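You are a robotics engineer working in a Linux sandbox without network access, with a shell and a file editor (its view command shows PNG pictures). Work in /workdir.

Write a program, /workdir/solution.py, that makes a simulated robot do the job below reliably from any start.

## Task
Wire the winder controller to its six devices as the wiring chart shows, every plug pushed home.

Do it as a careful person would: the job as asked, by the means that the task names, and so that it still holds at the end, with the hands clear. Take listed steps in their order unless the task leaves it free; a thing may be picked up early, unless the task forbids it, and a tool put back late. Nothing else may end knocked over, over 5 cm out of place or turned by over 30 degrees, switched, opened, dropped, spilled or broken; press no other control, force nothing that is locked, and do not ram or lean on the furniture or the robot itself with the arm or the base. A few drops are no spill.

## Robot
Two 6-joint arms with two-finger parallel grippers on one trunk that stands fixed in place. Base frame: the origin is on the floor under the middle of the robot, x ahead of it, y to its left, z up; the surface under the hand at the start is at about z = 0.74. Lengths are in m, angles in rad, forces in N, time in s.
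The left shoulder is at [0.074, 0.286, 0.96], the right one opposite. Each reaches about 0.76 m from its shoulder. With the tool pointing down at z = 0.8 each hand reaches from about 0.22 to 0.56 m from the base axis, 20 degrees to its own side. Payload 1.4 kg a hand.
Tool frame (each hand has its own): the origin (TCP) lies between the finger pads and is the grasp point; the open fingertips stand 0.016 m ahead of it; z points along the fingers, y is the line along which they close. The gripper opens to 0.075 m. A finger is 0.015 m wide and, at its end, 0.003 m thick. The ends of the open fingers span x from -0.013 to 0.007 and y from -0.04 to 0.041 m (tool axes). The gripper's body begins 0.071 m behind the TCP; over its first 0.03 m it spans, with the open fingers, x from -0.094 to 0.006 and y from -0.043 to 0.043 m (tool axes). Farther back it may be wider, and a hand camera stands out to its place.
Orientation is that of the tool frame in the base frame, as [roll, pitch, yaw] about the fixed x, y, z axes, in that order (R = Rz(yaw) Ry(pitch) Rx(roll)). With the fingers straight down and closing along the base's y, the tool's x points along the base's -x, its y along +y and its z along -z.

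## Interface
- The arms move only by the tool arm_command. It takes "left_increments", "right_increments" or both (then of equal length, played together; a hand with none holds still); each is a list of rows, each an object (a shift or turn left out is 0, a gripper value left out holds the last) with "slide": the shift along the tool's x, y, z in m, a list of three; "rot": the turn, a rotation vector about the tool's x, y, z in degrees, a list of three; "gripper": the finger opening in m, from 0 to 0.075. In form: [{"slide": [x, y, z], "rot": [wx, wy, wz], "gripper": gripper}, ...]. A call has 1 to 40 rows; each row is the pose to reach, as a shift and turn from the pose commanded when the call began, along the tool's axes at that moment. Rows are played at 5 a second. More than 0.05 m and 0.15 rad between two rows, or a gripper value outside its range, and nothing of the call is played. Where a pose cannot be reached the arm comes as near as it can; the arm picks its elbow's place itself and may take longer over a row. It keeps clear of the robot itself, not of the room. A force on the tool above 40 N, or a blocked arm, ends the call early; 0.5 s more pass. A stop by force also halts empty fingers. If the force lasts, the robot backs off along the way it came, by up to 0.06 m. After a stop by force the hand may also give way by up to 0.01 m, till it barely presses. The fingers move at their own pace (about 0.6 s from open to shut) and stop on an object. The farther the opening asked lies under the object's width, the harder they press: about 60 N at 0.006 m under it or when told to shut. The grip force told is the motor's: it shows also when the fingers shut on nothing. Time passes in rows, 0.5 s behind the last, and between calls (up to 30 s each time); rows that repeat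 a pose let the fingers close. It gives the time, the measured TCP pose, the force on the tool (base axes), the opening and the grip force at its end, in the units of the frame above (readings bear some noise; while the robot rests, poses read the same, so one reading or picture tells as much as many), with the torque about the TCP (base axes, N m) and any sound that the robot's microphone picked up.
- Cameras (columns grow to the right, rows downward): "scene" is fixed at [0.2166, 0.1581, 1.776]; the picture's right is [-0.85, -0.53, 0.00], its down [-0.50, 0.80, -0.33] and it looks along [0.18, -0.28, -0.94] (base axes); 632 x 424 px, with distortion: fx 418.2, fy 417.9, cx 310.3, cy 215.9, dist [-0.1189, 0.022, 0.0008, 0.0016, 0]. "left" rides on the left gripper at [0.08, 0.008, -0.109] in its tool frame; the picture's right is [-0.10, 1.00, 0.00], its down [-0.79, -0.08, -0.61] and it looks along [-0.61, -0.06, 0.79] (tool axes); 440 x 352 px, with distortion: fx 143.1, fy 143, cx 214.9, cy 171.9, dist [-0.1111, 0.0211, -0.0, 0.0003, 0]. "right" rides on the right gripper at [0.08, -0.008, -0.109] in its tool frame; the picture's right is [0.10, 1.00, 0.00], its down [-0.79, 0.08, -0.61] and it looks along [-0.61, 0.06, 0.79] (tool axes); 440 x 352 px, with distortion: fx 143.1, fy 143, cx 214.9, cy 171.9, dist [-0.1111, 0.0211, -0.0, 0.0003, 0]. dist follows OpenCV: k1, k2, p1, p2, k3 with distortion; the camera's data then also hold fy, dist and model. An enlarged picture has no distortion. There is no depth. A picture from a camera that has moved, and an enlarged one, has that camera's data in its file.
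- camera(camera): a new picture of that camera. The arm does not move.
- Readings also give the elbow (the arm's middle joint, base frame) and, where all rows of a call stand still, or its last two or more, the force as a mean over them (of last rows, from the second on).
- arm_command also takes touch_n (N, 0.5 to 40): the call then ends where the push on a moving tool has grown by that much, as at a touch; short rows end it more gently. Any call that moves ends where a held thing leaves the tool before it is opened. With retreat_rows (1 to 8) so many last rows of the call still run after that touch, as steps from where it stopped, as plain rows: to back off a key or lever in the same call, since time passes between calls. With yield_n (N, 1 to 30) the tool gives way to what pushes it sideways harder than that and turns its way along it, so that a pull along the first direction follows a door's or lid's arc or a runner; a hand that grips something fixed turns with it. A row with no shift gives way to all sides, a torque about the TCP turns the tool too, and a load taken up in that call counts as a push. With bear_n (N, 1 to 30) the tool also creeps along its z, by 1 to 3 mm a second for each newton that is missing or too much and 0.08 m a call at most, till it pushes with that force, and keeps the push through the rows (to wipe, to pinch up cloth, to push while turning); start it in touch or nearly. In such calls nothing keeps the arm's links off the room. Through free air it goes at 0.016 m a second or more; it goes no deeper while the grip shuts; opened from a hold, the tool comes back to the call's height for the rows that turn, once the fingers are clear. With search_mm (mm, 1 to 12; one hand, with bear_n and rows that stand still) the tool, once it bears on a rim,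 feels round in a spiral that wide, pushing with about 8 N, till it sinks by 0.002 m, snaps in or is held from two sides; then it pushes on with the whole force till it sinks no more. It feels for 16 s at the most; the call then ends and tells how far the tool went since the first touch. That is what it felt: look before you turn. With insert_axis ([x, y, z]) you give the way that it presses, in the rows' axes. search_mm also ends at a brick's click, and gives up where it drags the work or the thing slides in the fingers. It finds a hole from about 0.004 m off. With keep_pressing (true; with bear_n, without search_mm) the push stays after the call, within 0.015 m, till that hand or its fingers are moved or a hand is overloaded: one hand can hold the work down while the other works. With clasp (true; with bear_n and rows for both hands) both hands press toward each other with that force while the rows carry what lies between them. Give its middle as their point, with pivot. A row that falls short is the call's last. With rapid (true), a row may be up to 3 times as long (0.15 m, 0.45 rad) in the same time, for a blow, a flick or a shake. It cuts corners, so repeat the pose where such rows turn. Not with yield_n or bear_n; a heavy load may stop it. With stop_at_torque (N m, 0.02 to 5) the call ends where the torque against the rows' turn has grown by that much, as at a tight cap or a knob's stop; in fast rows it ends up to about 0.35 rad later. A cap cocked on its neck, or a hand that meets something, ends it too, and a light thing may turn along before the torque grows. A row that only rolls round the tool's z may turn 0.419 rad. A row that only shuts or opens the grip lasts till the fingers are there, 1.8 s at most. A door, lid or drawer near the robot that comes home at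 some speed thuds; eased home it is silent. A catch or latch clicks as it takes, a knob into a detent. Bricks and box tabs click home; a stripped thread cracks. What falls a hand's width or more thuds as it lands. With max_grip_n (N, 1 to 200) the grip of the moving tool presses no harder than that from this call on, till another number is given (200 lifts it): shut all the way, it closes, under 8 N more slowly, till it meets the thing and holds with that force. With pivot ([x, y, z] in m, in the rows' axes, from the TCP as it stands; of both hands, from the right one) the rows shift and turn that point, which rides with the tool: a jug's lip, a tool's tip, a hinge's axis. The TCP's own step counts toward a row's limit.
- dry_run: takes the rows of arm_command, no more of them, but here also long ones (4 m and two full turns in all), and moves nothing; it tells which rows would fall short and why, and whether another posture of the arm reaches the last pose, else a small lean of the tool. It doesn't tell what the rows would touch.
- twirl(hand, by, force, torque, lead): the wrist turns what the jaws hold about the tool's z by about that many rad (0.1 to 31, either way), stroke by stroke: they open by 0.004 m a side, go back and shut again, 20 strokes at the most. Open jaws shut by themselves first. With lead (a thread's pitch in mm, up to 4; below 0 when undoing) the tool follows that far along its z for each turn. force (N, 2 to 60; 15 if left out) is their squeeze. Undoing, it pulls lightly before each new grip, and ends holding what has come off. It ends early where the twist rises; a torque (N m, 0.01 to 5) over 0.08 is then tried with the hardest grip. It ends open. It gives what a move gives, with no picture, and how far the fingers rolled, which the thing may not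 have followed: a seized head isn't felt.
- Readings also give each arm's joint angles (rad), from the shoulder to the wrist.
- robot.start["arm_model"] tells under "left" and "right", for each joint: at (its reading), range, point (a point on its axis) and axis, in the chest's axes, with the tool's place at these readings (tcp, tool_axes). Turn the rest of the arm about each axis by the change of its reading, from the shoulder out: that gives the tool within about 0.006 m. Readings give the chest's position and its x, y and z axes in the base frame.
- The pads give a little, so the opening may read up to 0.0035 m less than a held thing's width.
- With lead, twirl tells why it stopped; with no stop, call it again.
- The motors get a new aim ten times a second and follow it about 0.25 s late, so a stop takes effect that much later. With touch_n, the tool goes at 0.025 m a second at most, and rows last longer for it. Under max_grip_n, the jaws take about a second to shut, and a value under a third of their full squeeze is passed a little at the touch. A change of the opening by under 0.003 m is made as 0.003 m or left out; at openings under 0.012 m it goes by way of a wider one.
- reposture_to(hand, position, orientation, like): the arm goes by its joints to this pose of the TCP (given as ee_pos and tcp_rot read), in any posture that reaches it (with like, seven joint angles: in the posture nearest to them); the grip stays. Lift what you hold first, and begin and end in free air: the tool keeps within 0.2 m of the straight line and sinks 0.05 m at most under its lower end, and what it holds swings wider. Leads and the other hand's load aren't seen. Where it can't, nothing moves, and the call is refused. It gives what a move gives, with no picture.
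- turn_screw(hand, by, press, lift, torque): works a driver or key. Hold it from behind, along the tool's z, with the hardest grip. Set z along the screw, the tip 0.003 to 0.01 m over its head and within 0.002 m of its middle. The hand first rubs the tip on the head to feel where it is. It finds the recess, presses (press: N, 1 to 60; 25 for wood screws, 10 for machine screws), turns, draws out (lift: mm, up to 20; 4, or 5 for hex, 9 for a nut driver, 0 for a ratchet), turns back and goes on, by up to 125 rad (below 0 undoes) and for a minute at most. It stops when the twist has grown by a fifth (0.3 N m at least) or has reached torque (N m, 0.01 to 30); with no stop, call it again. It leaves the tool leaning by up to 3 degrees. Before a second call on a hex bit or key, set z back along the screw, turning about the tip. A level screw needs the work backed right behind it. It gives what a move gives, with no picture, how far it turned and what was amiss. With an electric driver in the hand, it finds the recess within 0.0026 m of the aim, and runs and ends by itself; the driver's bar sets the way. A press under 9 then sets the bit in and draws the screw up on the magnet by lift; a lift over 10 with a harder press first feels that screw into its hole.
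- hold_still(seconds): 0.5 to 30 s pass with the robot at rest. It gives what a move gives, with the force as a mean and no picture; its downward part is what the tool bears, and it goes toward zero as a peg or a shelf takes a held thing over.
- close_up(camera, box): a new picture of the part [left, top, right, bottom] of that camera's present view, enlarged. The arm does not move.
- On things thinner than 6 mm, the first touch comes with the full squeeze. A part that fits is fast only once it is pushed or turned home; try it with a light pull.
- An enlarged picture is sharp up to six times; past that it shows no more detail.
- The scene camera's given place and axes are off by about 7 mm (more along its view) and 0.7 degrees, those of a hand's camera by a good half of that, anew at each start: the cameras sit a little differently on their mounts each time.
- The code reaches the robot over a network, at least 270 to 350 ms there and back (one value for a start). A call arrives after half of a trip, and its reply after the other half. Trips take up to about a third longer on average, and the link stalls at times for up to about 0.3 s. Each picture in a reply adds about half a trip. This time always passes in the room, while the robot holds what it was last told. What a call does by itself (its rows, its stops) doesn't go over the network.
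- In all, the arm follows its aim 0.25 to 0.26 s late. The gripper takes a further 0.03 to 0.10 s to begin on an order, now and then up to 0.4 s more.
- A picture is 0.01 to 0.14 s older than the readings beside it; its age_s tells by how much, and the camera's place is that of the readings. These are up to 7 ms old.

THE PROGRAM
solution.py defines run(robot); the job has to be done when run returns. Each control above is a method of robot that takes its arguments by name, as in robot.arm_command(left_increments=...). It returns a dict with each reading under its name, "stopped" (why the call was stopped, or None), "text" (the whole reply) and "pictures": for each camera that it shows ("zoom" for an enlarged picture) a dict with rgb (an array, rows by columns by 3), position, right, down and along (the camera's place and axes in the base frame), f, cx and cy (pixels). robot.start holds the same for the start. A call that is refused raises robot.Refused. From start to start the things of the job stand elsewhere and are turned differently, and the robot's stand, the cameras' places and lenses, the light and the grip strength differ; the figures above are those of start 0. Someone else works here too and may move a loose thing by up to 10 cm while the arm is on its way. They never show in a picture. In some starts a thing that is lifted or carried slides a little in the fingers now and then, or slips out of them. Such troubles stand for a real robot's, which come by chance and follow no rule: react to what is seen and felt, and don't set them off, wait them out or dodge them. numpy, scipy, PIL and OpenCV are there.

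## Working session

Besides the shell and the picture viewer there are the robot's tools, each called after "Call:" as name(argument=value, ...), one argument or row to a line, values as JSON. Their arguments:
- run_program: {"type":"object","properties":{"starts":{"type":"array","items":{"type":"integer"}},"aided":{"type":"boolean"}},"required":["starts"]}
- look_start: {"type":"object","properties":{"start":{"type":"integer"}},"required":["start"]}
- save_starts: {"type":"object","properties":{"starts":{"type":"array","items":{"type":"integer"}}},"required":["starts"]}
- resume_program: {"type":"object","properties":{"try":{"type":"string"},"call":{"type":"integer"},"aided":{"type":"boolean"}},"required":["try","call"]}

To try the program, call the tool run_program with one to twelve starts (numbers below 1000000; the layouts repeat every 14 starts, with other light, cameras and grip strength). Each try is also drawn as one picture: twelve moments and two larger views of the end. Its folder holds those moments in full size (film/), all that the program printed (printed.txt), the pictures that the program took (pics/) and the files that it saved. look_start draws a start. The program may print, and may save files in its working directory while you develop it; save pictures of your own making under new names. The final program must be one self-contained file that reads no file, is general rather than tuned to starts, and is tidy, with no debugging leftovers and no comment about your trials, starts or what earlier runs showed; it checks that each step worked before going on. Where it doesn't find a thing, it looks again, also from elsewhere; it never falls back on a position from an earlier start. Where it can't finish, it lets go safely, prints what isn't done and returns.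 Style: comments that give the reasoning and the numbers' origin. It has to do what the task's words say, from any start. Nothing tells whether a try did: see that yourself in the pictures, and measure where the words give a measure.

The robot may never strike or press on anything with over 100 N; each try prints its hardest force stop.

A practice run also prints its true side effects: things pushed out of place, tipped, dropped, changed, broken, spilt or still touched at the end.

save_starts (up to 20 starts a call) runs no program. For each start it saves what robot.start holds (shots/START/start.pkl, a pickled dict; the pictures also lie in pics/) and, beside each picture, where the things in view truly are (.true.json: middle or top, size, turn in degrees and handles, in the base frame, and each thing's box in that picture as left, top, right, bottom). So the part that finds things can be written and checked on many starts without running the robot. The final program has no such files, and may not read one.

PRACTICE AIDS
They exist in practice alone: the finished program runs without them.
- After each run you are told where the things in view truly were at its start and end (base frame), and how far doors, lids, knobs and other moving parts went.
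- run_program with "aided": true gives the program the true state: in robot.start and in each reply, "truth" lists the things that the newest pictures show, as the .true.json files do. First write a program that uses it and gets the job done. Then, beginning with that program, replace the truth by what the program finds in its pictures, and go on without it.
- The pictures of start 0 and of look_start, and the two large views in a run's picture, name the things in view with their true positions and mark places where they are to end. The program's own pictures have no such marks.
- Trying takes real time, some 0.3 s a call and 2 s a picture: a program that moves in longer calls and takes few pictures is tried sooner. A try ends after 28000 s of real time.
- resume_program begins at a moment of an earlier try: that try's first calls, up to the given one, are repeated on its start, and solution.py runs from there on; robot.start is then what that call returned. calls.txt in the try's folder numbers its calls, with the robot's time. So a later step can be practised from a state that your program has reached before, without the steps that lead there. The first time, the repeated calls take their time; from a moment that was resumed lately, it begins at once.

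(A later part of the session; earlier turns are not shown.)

View /workdir/v/m.png

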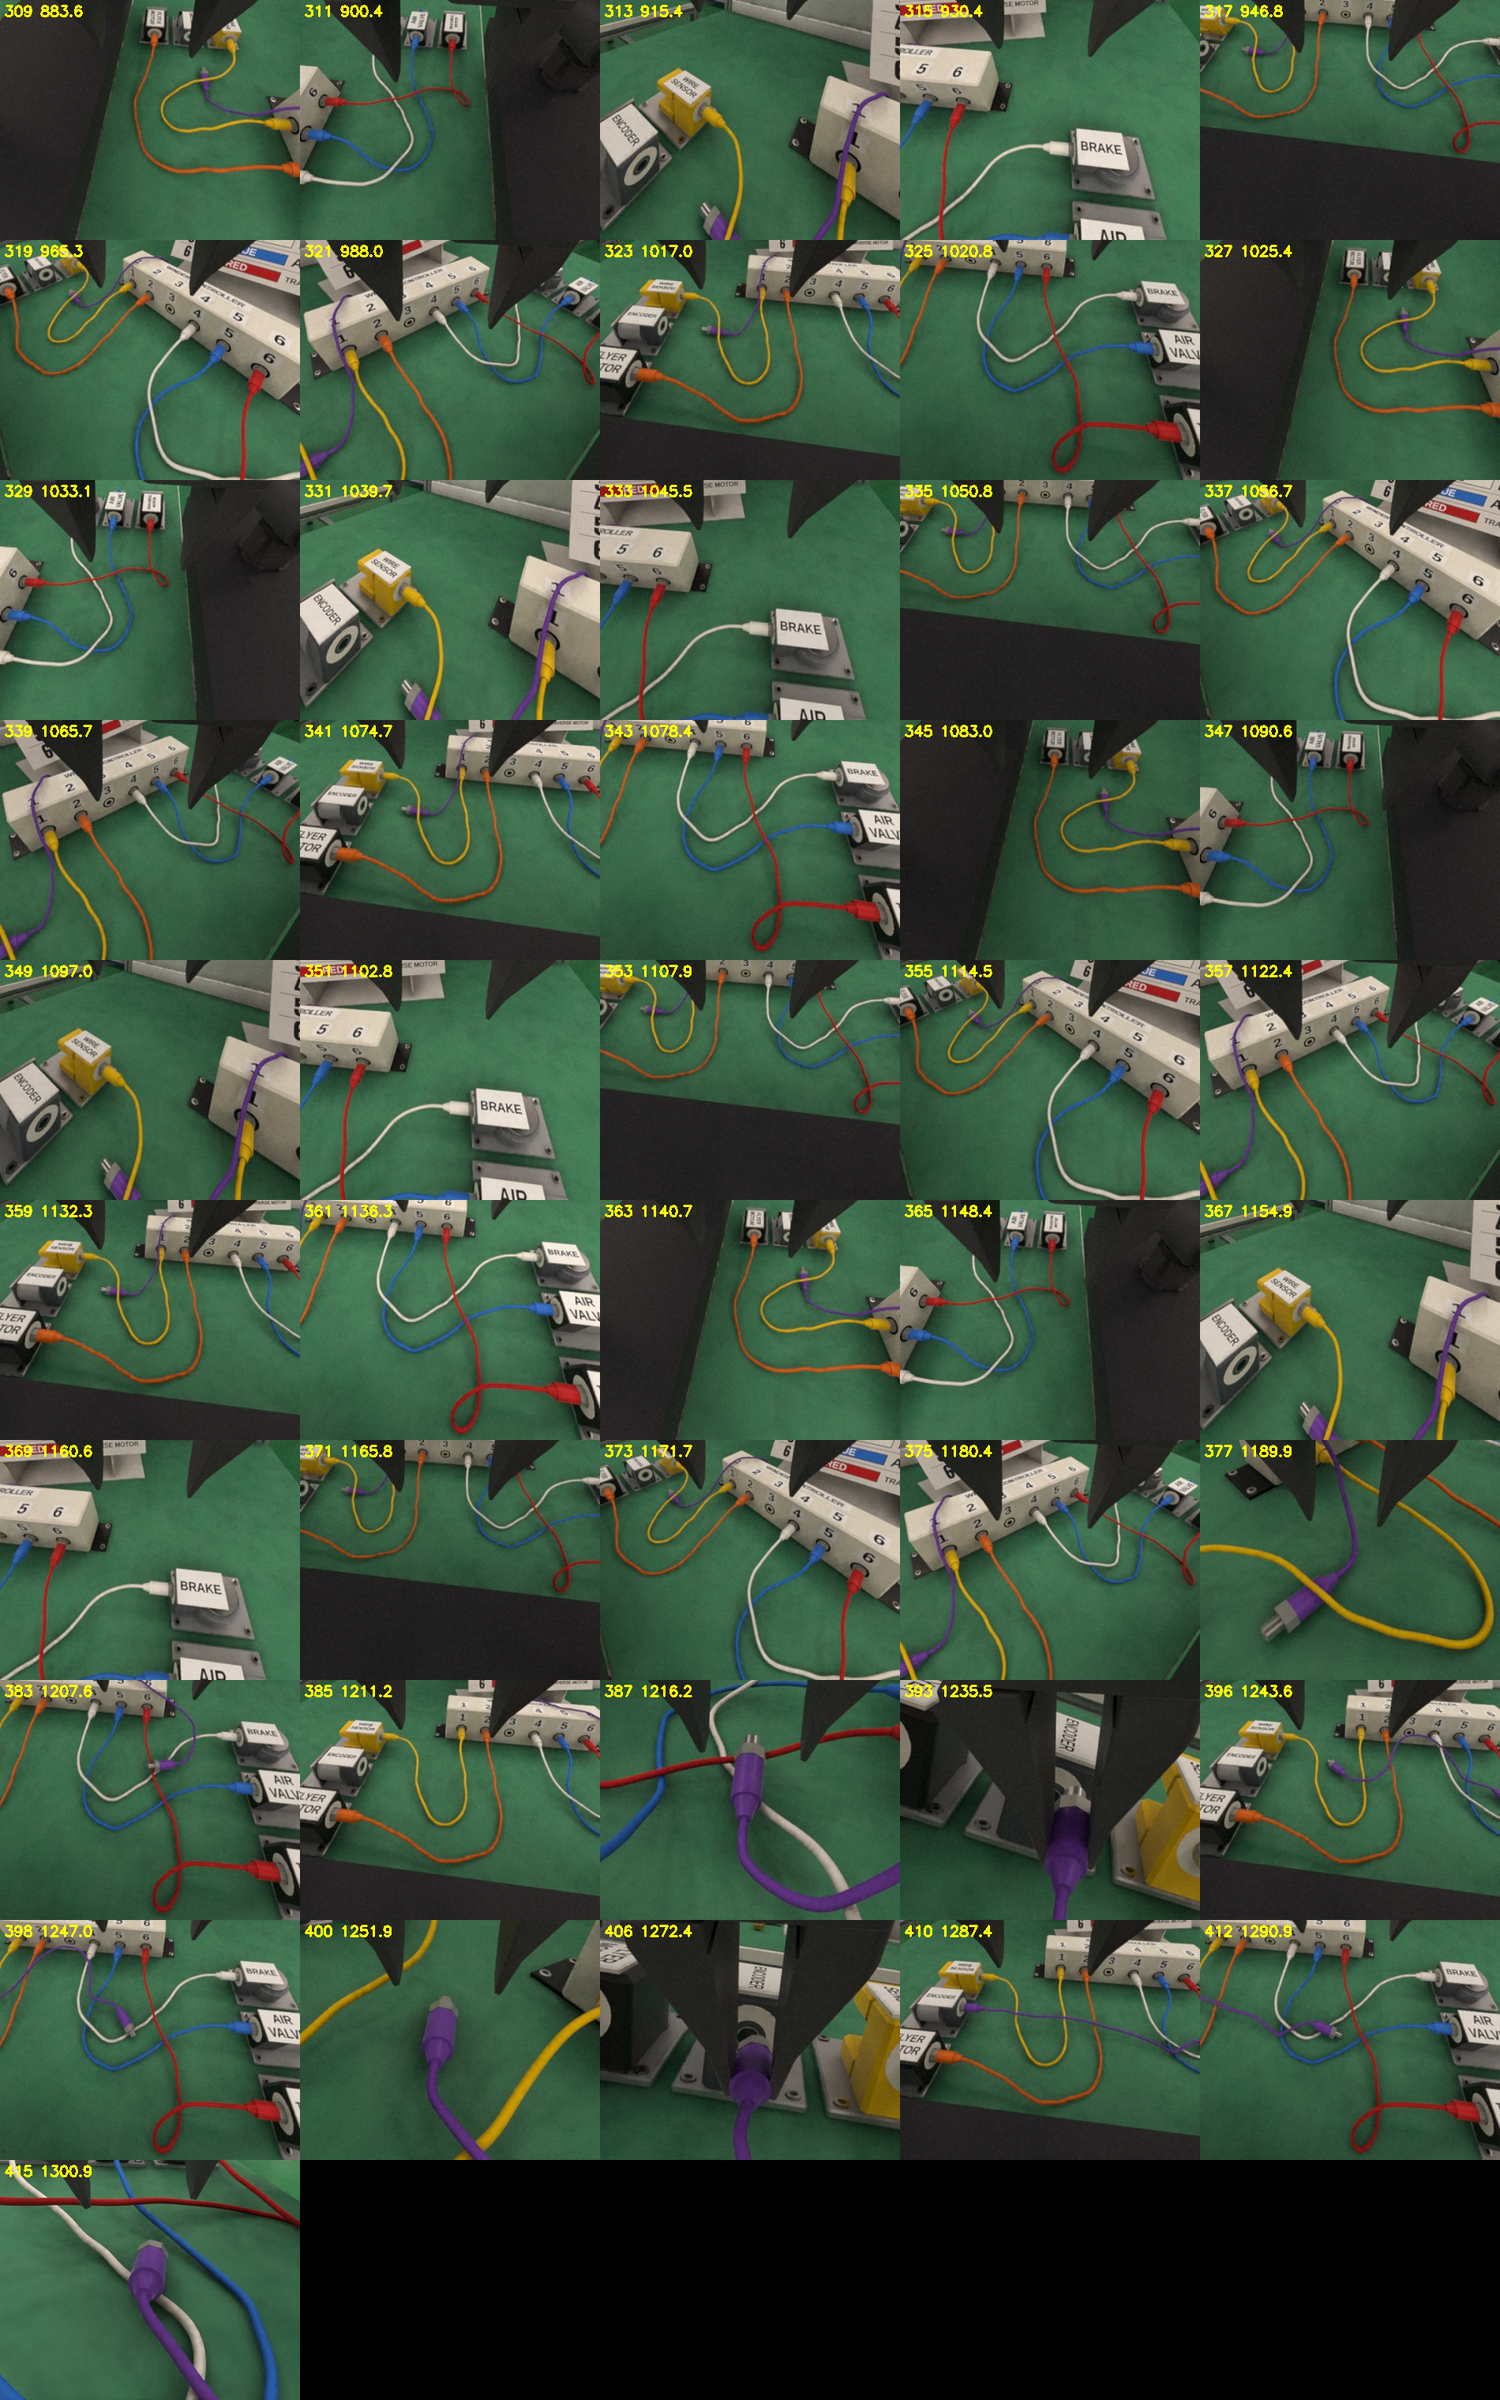

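```bash
cd /workdir; ls; wc -l src/*.py; cat src/80_job.py
```

```text
dev
pics
runs
shots
solution.py
src
src_v1
src_v10
src_v2
src_v3
src_v4
src_v5
src_v6
src_v7
src_v8
src_v9
start0
v
   259 src/10_base.py
   209 src/20_arm.py
    96 src/30_rings.py
   103 src/35_cell.py
   231 src/40_plugs.py
    70 src/45_cords.py
   131 src/47_chart.py
   228 src/50_space.py
   256 src/60_bench.py
   324 src/70_hands.py
   254 src/80_job.py
   169 src/90_run.py
  2330 total
# ---- Choosing what to do next ----------------------------------------------------------------
# A plug taken straight into a socket, from the bench or out of the source socket.
# If the lead's other plug is loose too, that touches down on the spot.
Connection = namedtuple("Connection", "cost arm colour name hold grasp spot source", defaults=[None])
# A lead held at a plug or a stretch of cord and laid down anew, so that one of its plugs lands as given.
Relaying = namedtuple("Relaying", "cost arm colour hold grasp at_plug length landing end")
PLAIN_GRASP = Grasp(35, 0, 0, False)
TURNED_ROUND = pose(turn(UP, math.pi), np.zeros(3))
BOLD_AFTER = 2                                     # setbacks after which the hand may press cords out of its way
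RELAYING_COST = 24                                 # a grasp that costs more than this is the worse choice


def cheapest(steps):
    return min((step for step in steps if step.cost < 50), key=lambda step: step.cost, default=None)


def distance_to(points, others):
    """For each point, how far off the nearest of the others is, as seen from above."""
    return cdist(points[:, :2], others[:, :2]).min(1, initial=1.0)


class Planner(Hands):
    """Weighs the ways to go on. A cost of 4 is a tight fit in one respect; from 50 on a way is out of the question."""

    def __init__(self, robot):
        super().__init__(robot)
        self.wiring = {}                           # colour -> the names of its two sockets
        self.pushes = {}                           # (side, socket name) -> the cost of pushing, for each grasp
        self.misses = []                           # the tool's poses in picks that failed
        self.tried_ends = []                       # where the loose plug of the lead in work was to end up before
        self.caught = set()                        # the sockets of begun leads whose loose plug is held back by other cords
        self.stalls = 0                            # looks at the bench that gave no way to go on
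        self.setbacks = Counter()                  # colour -> steps that did not seat a plug

    def empty(self, colour):
        return [name for name in self.wiring[colour] if name not in self.seated]

    def tangled(self, colour):
        return any(name in self.caught and name in self.seated for name in self.wiring[colour])

    def homes(self, colour):
        return [seat(self.socket(name)) for name in self.wiring[colour]]

    def push_costs(self, arm, name):
        if (arm.side, name) not in self.pushes:
            others = [(seat(self.socket(other)), *PLUG_BOX) for names in self.wiring.values() for other in names
                      if other != name]
            fixed = Boxes([BERTH, *furniture(self.cell), *others])
            # Tilted by 35 degrees the hand is clear of the face, and its camera still of the bench.
            by_tilt = {grasp.tilt: push_cost(arm, self.socket(name), grasp.hold, fixed)[0]
                       + abs(grasp.tilt - PLAIN_GRASP.tilt) / rad(15)
                       for grasp in GRASPS if not (grasp.roll or grasp.swing or grasp.flipped)}
            self.pushes[arm.side, name] = np.array([by_tilt[grasp.tilt] + 100 * grasp.flipped for grasp in GRASPS])
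        return self.pushes[arm.side, name]

    def raised(self, but=None):
        points = np.concatenate([self.crossings, *(points for colour, points in self.cords.items() if colour != but)])
        return points[points[:, 2] > RAISED_Z]

    def take_costs(self, arm, colour, plug, grasps):
        loose = Boxes([(other, *PLUG_BOX) for plugs in self.lying.values() for other in plugs
                       if other is not plug and gap(other, plug)[0] < 0.1])
        costs = take_costs(arm, plug, grasps, self.fixed(berth=False), loose, self.raised(),
                           self.setbacks[colour] >= BOLD_AFTER)
        for miss in self.misses:
            # After a miss, a grasp that has the hand's body 30 mm elsewhere gets its chance first.
            if norm(miss[:3, 3] - plug[:3, 3]) < 0.025:
                bodies = carry(plug @ [grasp.take for grasp in grasps], -0.1 * UP)
                costs += 8 + 12 * (norm(bodies - carry(miss, -0.1 * UP)) < 0.03)
        return costs

    def spots(self):
        """Places to lay a plug: between the rows of devices, and no nearer to the bench's edge than they are."""
        back, side = np.meshgrid(np.arange(0.07, 0.27, 0.015), np.arange(-0.26, 0.27, 0.02))
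        return self.before_controller(back.ravel(), side.ravel())

    def landing_costs(self, colour, plugs, name):
        """How badly placed each of these plugs would be, to be taken into the named socket."""
        middles, tools = plugs[:, :3, 3], plugs @ PLAIN_GRASP.take
        pushes = [self.push_costs(arm, name).min() for arm in self.arms]
        costs = np.min([reach_cost(arm, tools, shifted(tools, HOVER)) + push - min(pushes)
                        + shortfall(Boxes([BERTH]).clearance(tools, hand_points(arm, 0.02)), 0.005, 0.03)
                        for arm, push in zip(self.arms, pushes)], 0)
        # A plug lands within some 30 mm of its aim, and the hand is 43 mm wide to either side of it.
        costs += shortfall(middles[:, 0] - BERTH[2][0], 0.045, 0.13)
        others = [plug[:3, 3] for other in COLOURS if other != colour for plug in self.lying[other]]
        costs += 2 * np.minimum(shortfall(distance_to(middles, np.vstack([self.raised(colour), *others])), 0.02, 0.07), 10)
        costs += np.minimum(shortfall(distance_to(middles - 0.13 * plugs[:, :3, 0], self.raised(colour)), 0.0, 0.03), 4) / 2
        cords = np.concatenate([points for other, points in self.cords.items() if other != colour])
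        return costs + np.minimum(shortfall(distance_to(middles, cords), 0.0, 0.025), 4) / 3

    def connection(self, colour):
        """The cheapest way to take one of a lead's plugs straight into a socket, if there is one."""
        ways = []
        for arm, plug in itertools.product(self.arms, [] if self.tangled(colour) else self.lying[colour]):
            takes = self.take_costs(arm, colour, plug, GRASPS)
            for name in self.empty(colour):
                costs = takes + self.push_costs(arm, name)
                if costs.min() < RELAYING_COST + 4 * self.setbacks[colour]:
                    cost, spot = (0, None) if self.seats(colour) else self.best_spot(arm, colour, name)
                    # Changing hands takes time.
                    ways.append(Connection(costs.min() + cost + arm.parked, arm, colour, name, plug,
                                           GRASPS[costs.argmin()], spot))
        return min(ways, key=lambda way: way.cost, default=None)

    def replugging(self, colour):
        """The cheapest way to pull a begun lead out of its socket and start it anew. Its loose plug need not
        be got at for that, and is drawn back out of whatever it has run into."""
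        (source,), ways = set(self.wiring[colour]) - set(self.empty(colour)), []
        for arm, name in itertools.product(self.arms, self.wiring[colour]):
            costs = (self.push_costs(arm, source) + self.push_costs(arm, name)) / 2 + [grasp.cost for grasp in GRASPS]
            cost, spot = self.best_spot(arm, colour, name)
            ways.append(Connection(costs.min() + cost, arm, colour, name, seat(self.socket(source)),
                                   GRASPS[costs.argmin()], spot, source))
        return cheapest(ways)

    def best_spot(self, arm, colour, name):
        """Where a lead's other plug is to touch down while the first goes into the named socket, and the cost of that.

        The best is a spot so far off that the plug is dragged a little; slack leaves more to chance.
        """
        home, (other,) = seat(self.socket(name)), set(self.wiring[colour]) - {name}
        spots = self.spots()
        out = flat(spots - home[:3, 3])
        drag, bend = norm(out) - LEAD_SPAN, np.abs(angle_about(UP, -home[:3, 0], out))
        keep = (drag > -0.25) & (bend < rad(75))
        spots, ways, drag, bend = spots[keep], unit(out[keep]), drag[keep], bend[keep]
        hands, ends = hoisted(arm, home, spots, LEAD_SPAN)[:, :3, 3], dragged(home, spots)
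        astray = norm(flat(hands - spots) - HANG_BEHIND * unit(flat(hands - arm.chain.point[0])))
        costs = (self.landing_costs(colour, frame(ends, ways), other)
                 + ((drag - DRAG) / 0.05) ** 2 + (bend / rad(35)) ** 2 + (astray / 0.03) ** 2)
        costs += sum(5 * np.exp(-(norm(ends - before) / 0.04) ** 2) for before in self.tried_ends)
        return min(costs.min(), 25), spots[costs.argmin()]

    def holds(self, colour):
        """Ways to get hold of a lead: (frame there, whether it is a plug's, length of lead to the plug to be laid).

        A cord's frame points toward that plug, which is the farther one. A begun lead is held at its loose plug only.
        """
        points, begun = self.cords[colour], bool(self.seats(colour))
        holds = [(plug, True, 0.0 if begun else LEAD_SPAN) for plug in self.lying[colour]]
        if len(points) > 20 and not begun:
            ends = [*(plug[:3, 3] for plug in self.lying[colour]), points[norm(points - points.mean(0)).argmax()]]
            along = lengths_along(points, ends[0])
            others = np.concatenate([cord for other, cord in self.cords.items() if other != colour])
            # The fingers keep 25 mm from a plug's cone, and clear of the other cords.
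            for length in np.arange(0.07, min(LEAD_SPAN, along.max()) - 0.06, 0.02):
                stretch = straight_stretch(points, points[np.abs(along - length).argmin()])
                if stretch is not None and distance_to(stretch[None, :3, 3], others)[0] > 0.011:
                    local = carry(inverse(stretch), points)
                    near = norm(local) < 0.02
                    if (local[near, 0] @ (along[near] - along[near].mean()) > 0) != (length < LEAD_SPAN / 2):
                        stretch = stretch @ TURNED_ROUND
                    holds.append((stretch, False, max(length, LEAD_SPAN - length)))
        return holds

    def relaying(self, colour):
        """The cheapest way to lay a lead anew, so that one of its plugs can be taken."""
        seats, fixed, takes = self.seats(colour), self.fixed(), []
        for (hold, at_plug, length), arm in itertools.product(self.holds(colour), self.arms):
            grasps = GRASPS if at_plug else CORD_GRASPS
            costs = self.take_costs(arm, colour, hold, grasps)
            takes.append((costs.min(), arm, hold, grasps[costs.argmin()], at_plug, length))
        spots, ways = self.spots()[::3], level(np.radians(np.arange(0, 360, 30)))
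        landings = frame(np.repeat(spots, len(ways), 0), np.tile(ways, (len(spots), 1)))
        placing = np.min([self.landing_costs(colour, landings, name) for name in self.empty(colour)], 0)
        for place in seats:
            # The plug is to lie well away from its lead's own arch, and its cord is not to double back.
            out = landings[:, :3, 3] - place
            placing += (3 * shortfall(norm(out), 0.0, 0.3) + 4 * (1 - dot(landings[:, :3, 0], unit(out)))
                        + 100 * (norm(out) > LEAD_SPAN - 0.02))
        landings, placing = landings[placing < placing.min() + 12], placing[placing < placing.min() + 12]
        steps = []
        for cost, arm, hold, grasp, at_plug, length in sorted(takes, key=lambda take: take[0])[:8]:
            ends = landings @ back_by(length) @ (TURNED_ROUND if at_plug and length else np.eye(4))
            tools = shifted(ends @ grasp.hold, HOVER)
            costs = (placing + reach_cost(arm, tools, ends @ grasp.hold)
                     + 100 * (distance_to(ends[:, :3, 3], self.spots()) > 0.04))
            fair = costs < 50
            if fair.any():
                costs[fair] += shortfall(fixed.clearance(tools[fair], hand_points(arm, 0.028)), 0.01, 0.03)
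                costs[fair] += eased(arm, hoisted(arm, tools[fair], landings[fair, :3, 3], length))[1]
                best = costs.argmin()
                steps.append(Relaying(cost + costs[best], arm, colour, hold, grasp, at_plug, length,
                                      landings[best], ends[best]))
        return cheapest(steps)

    def second_best(self, colour):
        """What to do with a lead that cannot be plugged in as it lies."""
        step = None if self.tangled(colour) else self.relaying(colour)
        if self.seats(colour) and (step is None or step.cost > RELAYING_COST):
            return self.replugging(colour) or step
        return step

    def outlooks(self, loose):
        """For each wholly loose lead, what all of them will cost to take if that one goes first.

        Each finished lead stands in the way of the later ones, with its two plugs and its arches.
        """
        unfinished = [colour for colour in COLOURS if self.empty(colour)]
        nothing = Boxes([])
        arches = np.reshape([point for colour in COLOURS for point in self.cords[colour] if point[2] > RAISED_Z], (-1, 3))
        costs, jams = {}, {}                       # colour -> finished lead (or None) -> the cost of each way to take it
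        for colour in loose:
            costs[colour] = {other: [RELAYING_COST] for other in (None, *unfinished)}
            for arm, plug in itertools.product(self.arms, self.lying[colour]):
                pushes = np.min([self.push_costs(arm, name) for name in self.wiring[colour]], 0)
                now = take_costs(arm, plug, GRASPS, self.fixed(berth=False), nothing, arches) + pushes
                good = np.argsort(now)[:30]
                costs[colour][None] += list(now[good])
                for other in set(unfinished) - {colour}:
                    loop, plugs = final_loop(*self.homes(other)), Boxes([(home, *PLUG_BOX) for home in self.homes(other)])
                    later = take_costs(arm, plug, [GRASPS[k] for k in good], plugs, nothing, loop[loop[:, 2] > RAISED_Z])
                    costs[colour][other] += list(later + pushes[good])
            # Where a cord runs under a seated plug, the plug at its end may jam there.
            cord = self.cords[colour]
            cord = cord[distance_to(cord, np.reshape(self.lying[colour], (-1, 4, 4))[:, :3, 3]) > 0.04]
            for other in unfinished:
                jams[colour, other] = 6 * (distance_to(np.array(self.homes(other))[:, :3, 3], cord).min() < 0.03)

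        @functools.cache
        def total(first, rest):
            done = [other for other in unfinished if other != first and other not in rest]
            cost = np.max([costs[first][other] for other in (None, *done)], 0).min()
            # A lead that has to be laid anew is drawn out the more easily, the fewer lie over it.
            cost += 2 * (len(loose) - len(rest)) * (cost >= RELAYING_COST)
            cost += sum(jams[first, other] for other in done)
            return cost + min((total(other, rest - {other}) for other in rest), default=0)

        return {colour: total(colour, frozenset(loose) - {colour}) for colour in loose}

    def next_step(self):
        """A lead that is begun is finished first, as its loose plug would get buried; setbacks put a lead off."""
        unfinished = [colour for colour in COLOURS if self.empty(colour)]
        outlooks = self.outlooks([colour for colour in unfinished if not self.seats(colour)])
        ranks, steps = {}, {}
        for colour in unfinished:
            steps[colour] = self.connection(colour)
            # What lies on a plug for now may be gone after another lead's turn.
            now = steps[colour].cost / 4 if steps[colour] else 10
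            ranks[colour] = 5 * self.setbacks[colour] + (outlooks[colour] - min(outlooks.values()) + now
                                                         if colour in outlooks else -15)
            print(f"    {colour} rank {ranks[colour]:.1f} outlook {outlooks.get(colour, 0):.1f}", (way := steps[colour]) and f"{way.cost:.1f} {way.arm.side} {way.name} {np.round(way.hold[:2, 3], 3)}")  # dbg
        for colour in sorted(unfinished, key=ranks.get):
            if steps[colour] is None:              # a part of the lead that has not been seen may be the better to take
                self.search(colour)
            if step := steps[colour] or self.connection(colour) or self.second_best(colour):
                return step
        if all(self.setbacks[colour] >= BOLD_AFTER for colour in unfinished) and not self.misses:
            return None
        self.setbacks, self.misses = self.setbacks | Counter(BOLD_AFTER * unfinished), []
        return self.next_step()
```

```bash
cd /workdir; cat src/90_run.py
```

```text
# ---- The job -------------------------------------------------------------------------------
MOST_STEPS = 60                                    # twelve plugs and four looks at them make 16, if all goes well
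MOST_STALLS = 4                                    # a bench that gives no way to go on so often won't give one


def spelt(name):
    return f"{name[0]} socket {name[1] + 1}"


class Job(Planner):
    def tether(self, colour):
        """For a begun lead its seat, and how far from there its loose plug can get."""
        return next(((place, LEAD_SPAN - 0.005) for place in self.seats(colour)), None)

    def take(self, arm, colour, hold, grasp, at_plug=True):
        self.misses.append(hold @ grasp.take)      # till the fingers are known to hold it
        held = (self.take_plug if at_plug else self.take_cord)(arm, colour, hold, grasp)
        self.misses.pop()
        return held

    def relay(self, step):
        held = self.take(step.arm, step.colour, step.hold, step.grasp, step.at_plug)
        self.lying[step.colour] = []
        if step.length:
            end = shifted(step.end @ step.grasp.hold, HOVER)
            self.lay(step.arm, step.colour, step.length, carry(step.landing, DRAG * AHEAD), end, held)
            self.let_go(step.arm, UP)
        else:
            self.put_down(step.arm, held, step.landing, self.tether(step.colour))

    def connect(self, step):
        arm, colour, home = step.arm, step.colour, seat(self.socket(step.name))
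        if step.source:
            self.pushes[arm.side, step.source] += [1 + (grasp.tilt == step.grasp.tilt) for grasp in GRASPS]
        self.caught -= set(self.wiring[colour])
        held = self.unplug(arm, step.source, step.grasp) if step.source else self.take(arm, colour, step.hold, step.grasp)
        tether = self.tether(colour)
        roll = rolled(push_cost(arm, self.socket(step.name), inverse(held), self.fixed())[1])
        try:
            if tether:
                # A long straight run leaves the cord behind its plug, and not across the next sockets.
                for distance in (0.16, 0.12, 0.08):
                    tool = shifted(home @ back_by(distance) @ roll @ inverse(held), 0.035 * UP)
                    if arm.room(tool) > 0.1 and self.fixed().clearance(tool, hand_points(arm, arm.width)) > 0.02:
                        self.travel(arm, tool, held=held, tether=tether)
                        break
            else:
                self.lying[colour] = []
                self.tried_ends.append(dragged(home, step.spot))
                self.lay(arm, colour, LEAD_SPAN, step.spot,
                         shifted(home @ back_by(LEAD_IN) @ roll @ inverse(held), 0.03 * UP), held)
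            self.insert(arm, colour, step.name, held, tether)
        except Trouble:
            # Next time another tilt of the hand, or the other arm, gets its chance.
            self.pushes[arm.side, step.name] += [2 + 2 * (grasp.tilt == step.grasp.tilt) for grasp in GRASPS]
            arm.play()
            if PLUG_WIDTH[0] < arm.width < 0.02:
                self.set_aside(arm, colour, step.name, held, tether)
            raise

    def set_aside(self, arm, colour, name, held, tether):
        """Lays a plug that did not go home on a free spot nearby, to be taken anew."""
        here, spots = arm.end @ held, self.spots()[::2]
        ways = level(heading_of(here[:3, 0]) + np.radians([0, 45, -45]))
        plugs = frame(np.repeat(spots, len(ways), 0), np.tile(ways, (len(spots), 1)))
        tools = plugs @ inverse(held)
        costs = (self.landing_costs(colour, plugs, name) + norm(plugs[:, :3, 3] - here[:3, 3]) / 0.04
                 + reach_cost(arm, tools, shifted(tools, HOVER))
                 + shortfall(self.fixed().clearance(tools, hand_points(arm, 0.028)), 0.005, 0.02))
        if tether:
            costs += 100 * (norm(tools[:, :3, 3] - tether[0]) > tether[1] - 0.02)
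        self.put_down(arm, held, plugs[costs.argmin()], tether)

    def step(self):
        """Looks at the bench, and plugs one plug in or lays one lead anew."""
        self.look_round()
        step = self.next_step()
        if step is None:
            self.stalls += 1
            raise Trouble("no lead can be taken as it lies")
        print("   seen", {c: [(np.round(p[:3, 3], 3).tolist(), round(math.degrees(heading_of(p[:3, 0])))) for p in self.lying[c]] for c in COLOURS if len(self.seats(c)) == 1})  # dbg
        print(type(step).__name__, step.colour, step.arm.side, f"cost {step.cost:.1f}", np.round(np.degrees([step.grasp.tilt, step.grasp.roll, step.grasp.swing])), step.grasp.flipped, *((step.name, np.round(step.hold[:2, 3], 3), round(math.degrees(heading_of(step.hold[:3, 0]))), "spot", step.spot, step.source) if isinstance(step, Connection) else (step.hold[:2, 3], step.at_plug, round(step.length, 3), "landing", step.landing[:2, 3], step.landing[:2, 0])), "t", max(arm.reply["time"] for arm in self.arms))  # dbg
        print(f"{type(step).__name__} of the {step.colour} lead by the {step.arm.side} hand")
        self.setbacks[step.colour] += 1
        try:
            (self.connect if isinstance(step, Connection) else self.relay)(step)
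        except Caught:                             # pulled from its other end, the lead may come free
            self.misses.append(step.hold @ step.grasp.take)
            self.caught |= set(self.wiring[step.colour]) & set(self.seated)
            raise
        if isinstance(step, Connection) and not step.source:
            self.setbacks[step.colour] = 0
            if not self.empty(step.colour):
                self.tried_ends = []
            if not any(map(self.empty, COLOURS)):  # any plug may have been tugged at since it went in
                self.unsure = dict.fromkeys(self.seated, MOST_OUT) | self.unsure

    def inspect(self):
        """Looks at three sockets side by side: a missing plug is struck off, one that stands out is pushed again."""
        hand = min(self.arms, key=lambda arm: arm.parked).end[:3, 3]
        row, k = min(self.unsure, key=lambda name: norm(self.socket(name)[:3, 3] - hand))
        outs = {name: [] for name in self.unsure if name[0] == row and name[1] // 3 == k // 3}
        middle, views = self.socket((row, k // 3 * 3 + 1)), 0
        arm = min(self.arms, key=lambda arm: norm(arm.chain.point[0] - middle[:3, 3]))
        for swing in (0, 25, -25):                 # a doubt is settled from both sides
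            view = self.view_of(arm, carry(middle, -0.01 * AHEAD), heading_of(middle[:3, 0]) + rad(swing),
                                rad(35), 0.27, 2.6)
            views += view is not None
            DEBUG(view, "inspect") if view else None  # dbg
            for name in outs if view else []:
                if (out := standing_out(view, row, self.socket(name), self.seated[name])) is not None:
                    outs[name].append(out)
            if all(seen and np.median(seen) < self.unsure[name] - 0.0005 for name, seen in outs.items()):
                break
        print("inspect", {name: np.round(np.array(seen) * 1000, 1).tolist() for name, seen in outs.items()})  # dbg
        if not views:
            raise Trouble(f"the {row} sockets cannot be looked at")
        for name, seen in outs.items():
            if not seen:
                del self.seated[name]
            elif np.median(seen) > self.unsure[name]:
                print(f"The plug in {spelt(name)} stands out by {1000 * np.median(seen):.1f} mm")
                self.unsure[name] = MOST_OUT
                arm = min(self.arms, key=lambda arm: self.push_costs(arm, name).min())
                grasp = GRASPS[(self.push_costs(arm, name) + [grasp.cost for grasp in GRASPS]).argmin()]
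                self.pushes[arm.side, name] += [1 + 2 * (other.tilt == grasp.tilt) for other in GRASPS]
                self.push_again(arm, name, grasp, float(np.median(seen)))
                continue
            del self.unsure[name]

    def prepare(self):
        self.survey()
        self.wiring = self.read_chart()
        for colour, names in self.wiring.items():
            print(f"The {colour} lead goes from", " to ".join(map(spelt, names)))

    def attempt(self, action):
        """After trouble the move that was begun is finished, and what a hand still holds is let go of.
        A picture that a fit cannot cope with is trouble too: the next look is another picture."""
        try:
            action()
        except (Trouble, self.robot.Refused, ValueError, LookupError, cv2.error) as trouble:
            print("Trouble:", trouble)
            traceback.print_exc(file=sys.stdout) if not isinstance(trouble, Trouble) else None  # dbg
            for arm in self.arms:
                arm.play()
                if arm.width < 0.02:
                    self.let_go(arm, UP)
                    arm.play()

    def not_done(self):
        return [f"the {colour} plug is not known to be home in {spelt(name)}" for colour in self.wiring
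                for name in self.wiring[colour] if name not in self.seated or name in self.unsure]

    def work(self):
        for _ in range(3):
            if not self.wiring:
                self.attempt(self.prepare)
        for _ in range(MOST_STEPS):
            CHECKPOINT(self)  # dbg
            if self.not_done() and self.stalls < MOST_STALLS:
                self.attempt(self.inspect if self.unsure else self.step)
        for arm in 2 * self.arms:                  # a hand that is stopped on its way gets a second chance
            self.attempt(lambda: self.park(arm))
        print("; ".join(self.not_done()) or ("All twelve plugs are home." if self.wiring else "Nothing is wired."))


def run(robot):
    Job(robot).work()
```

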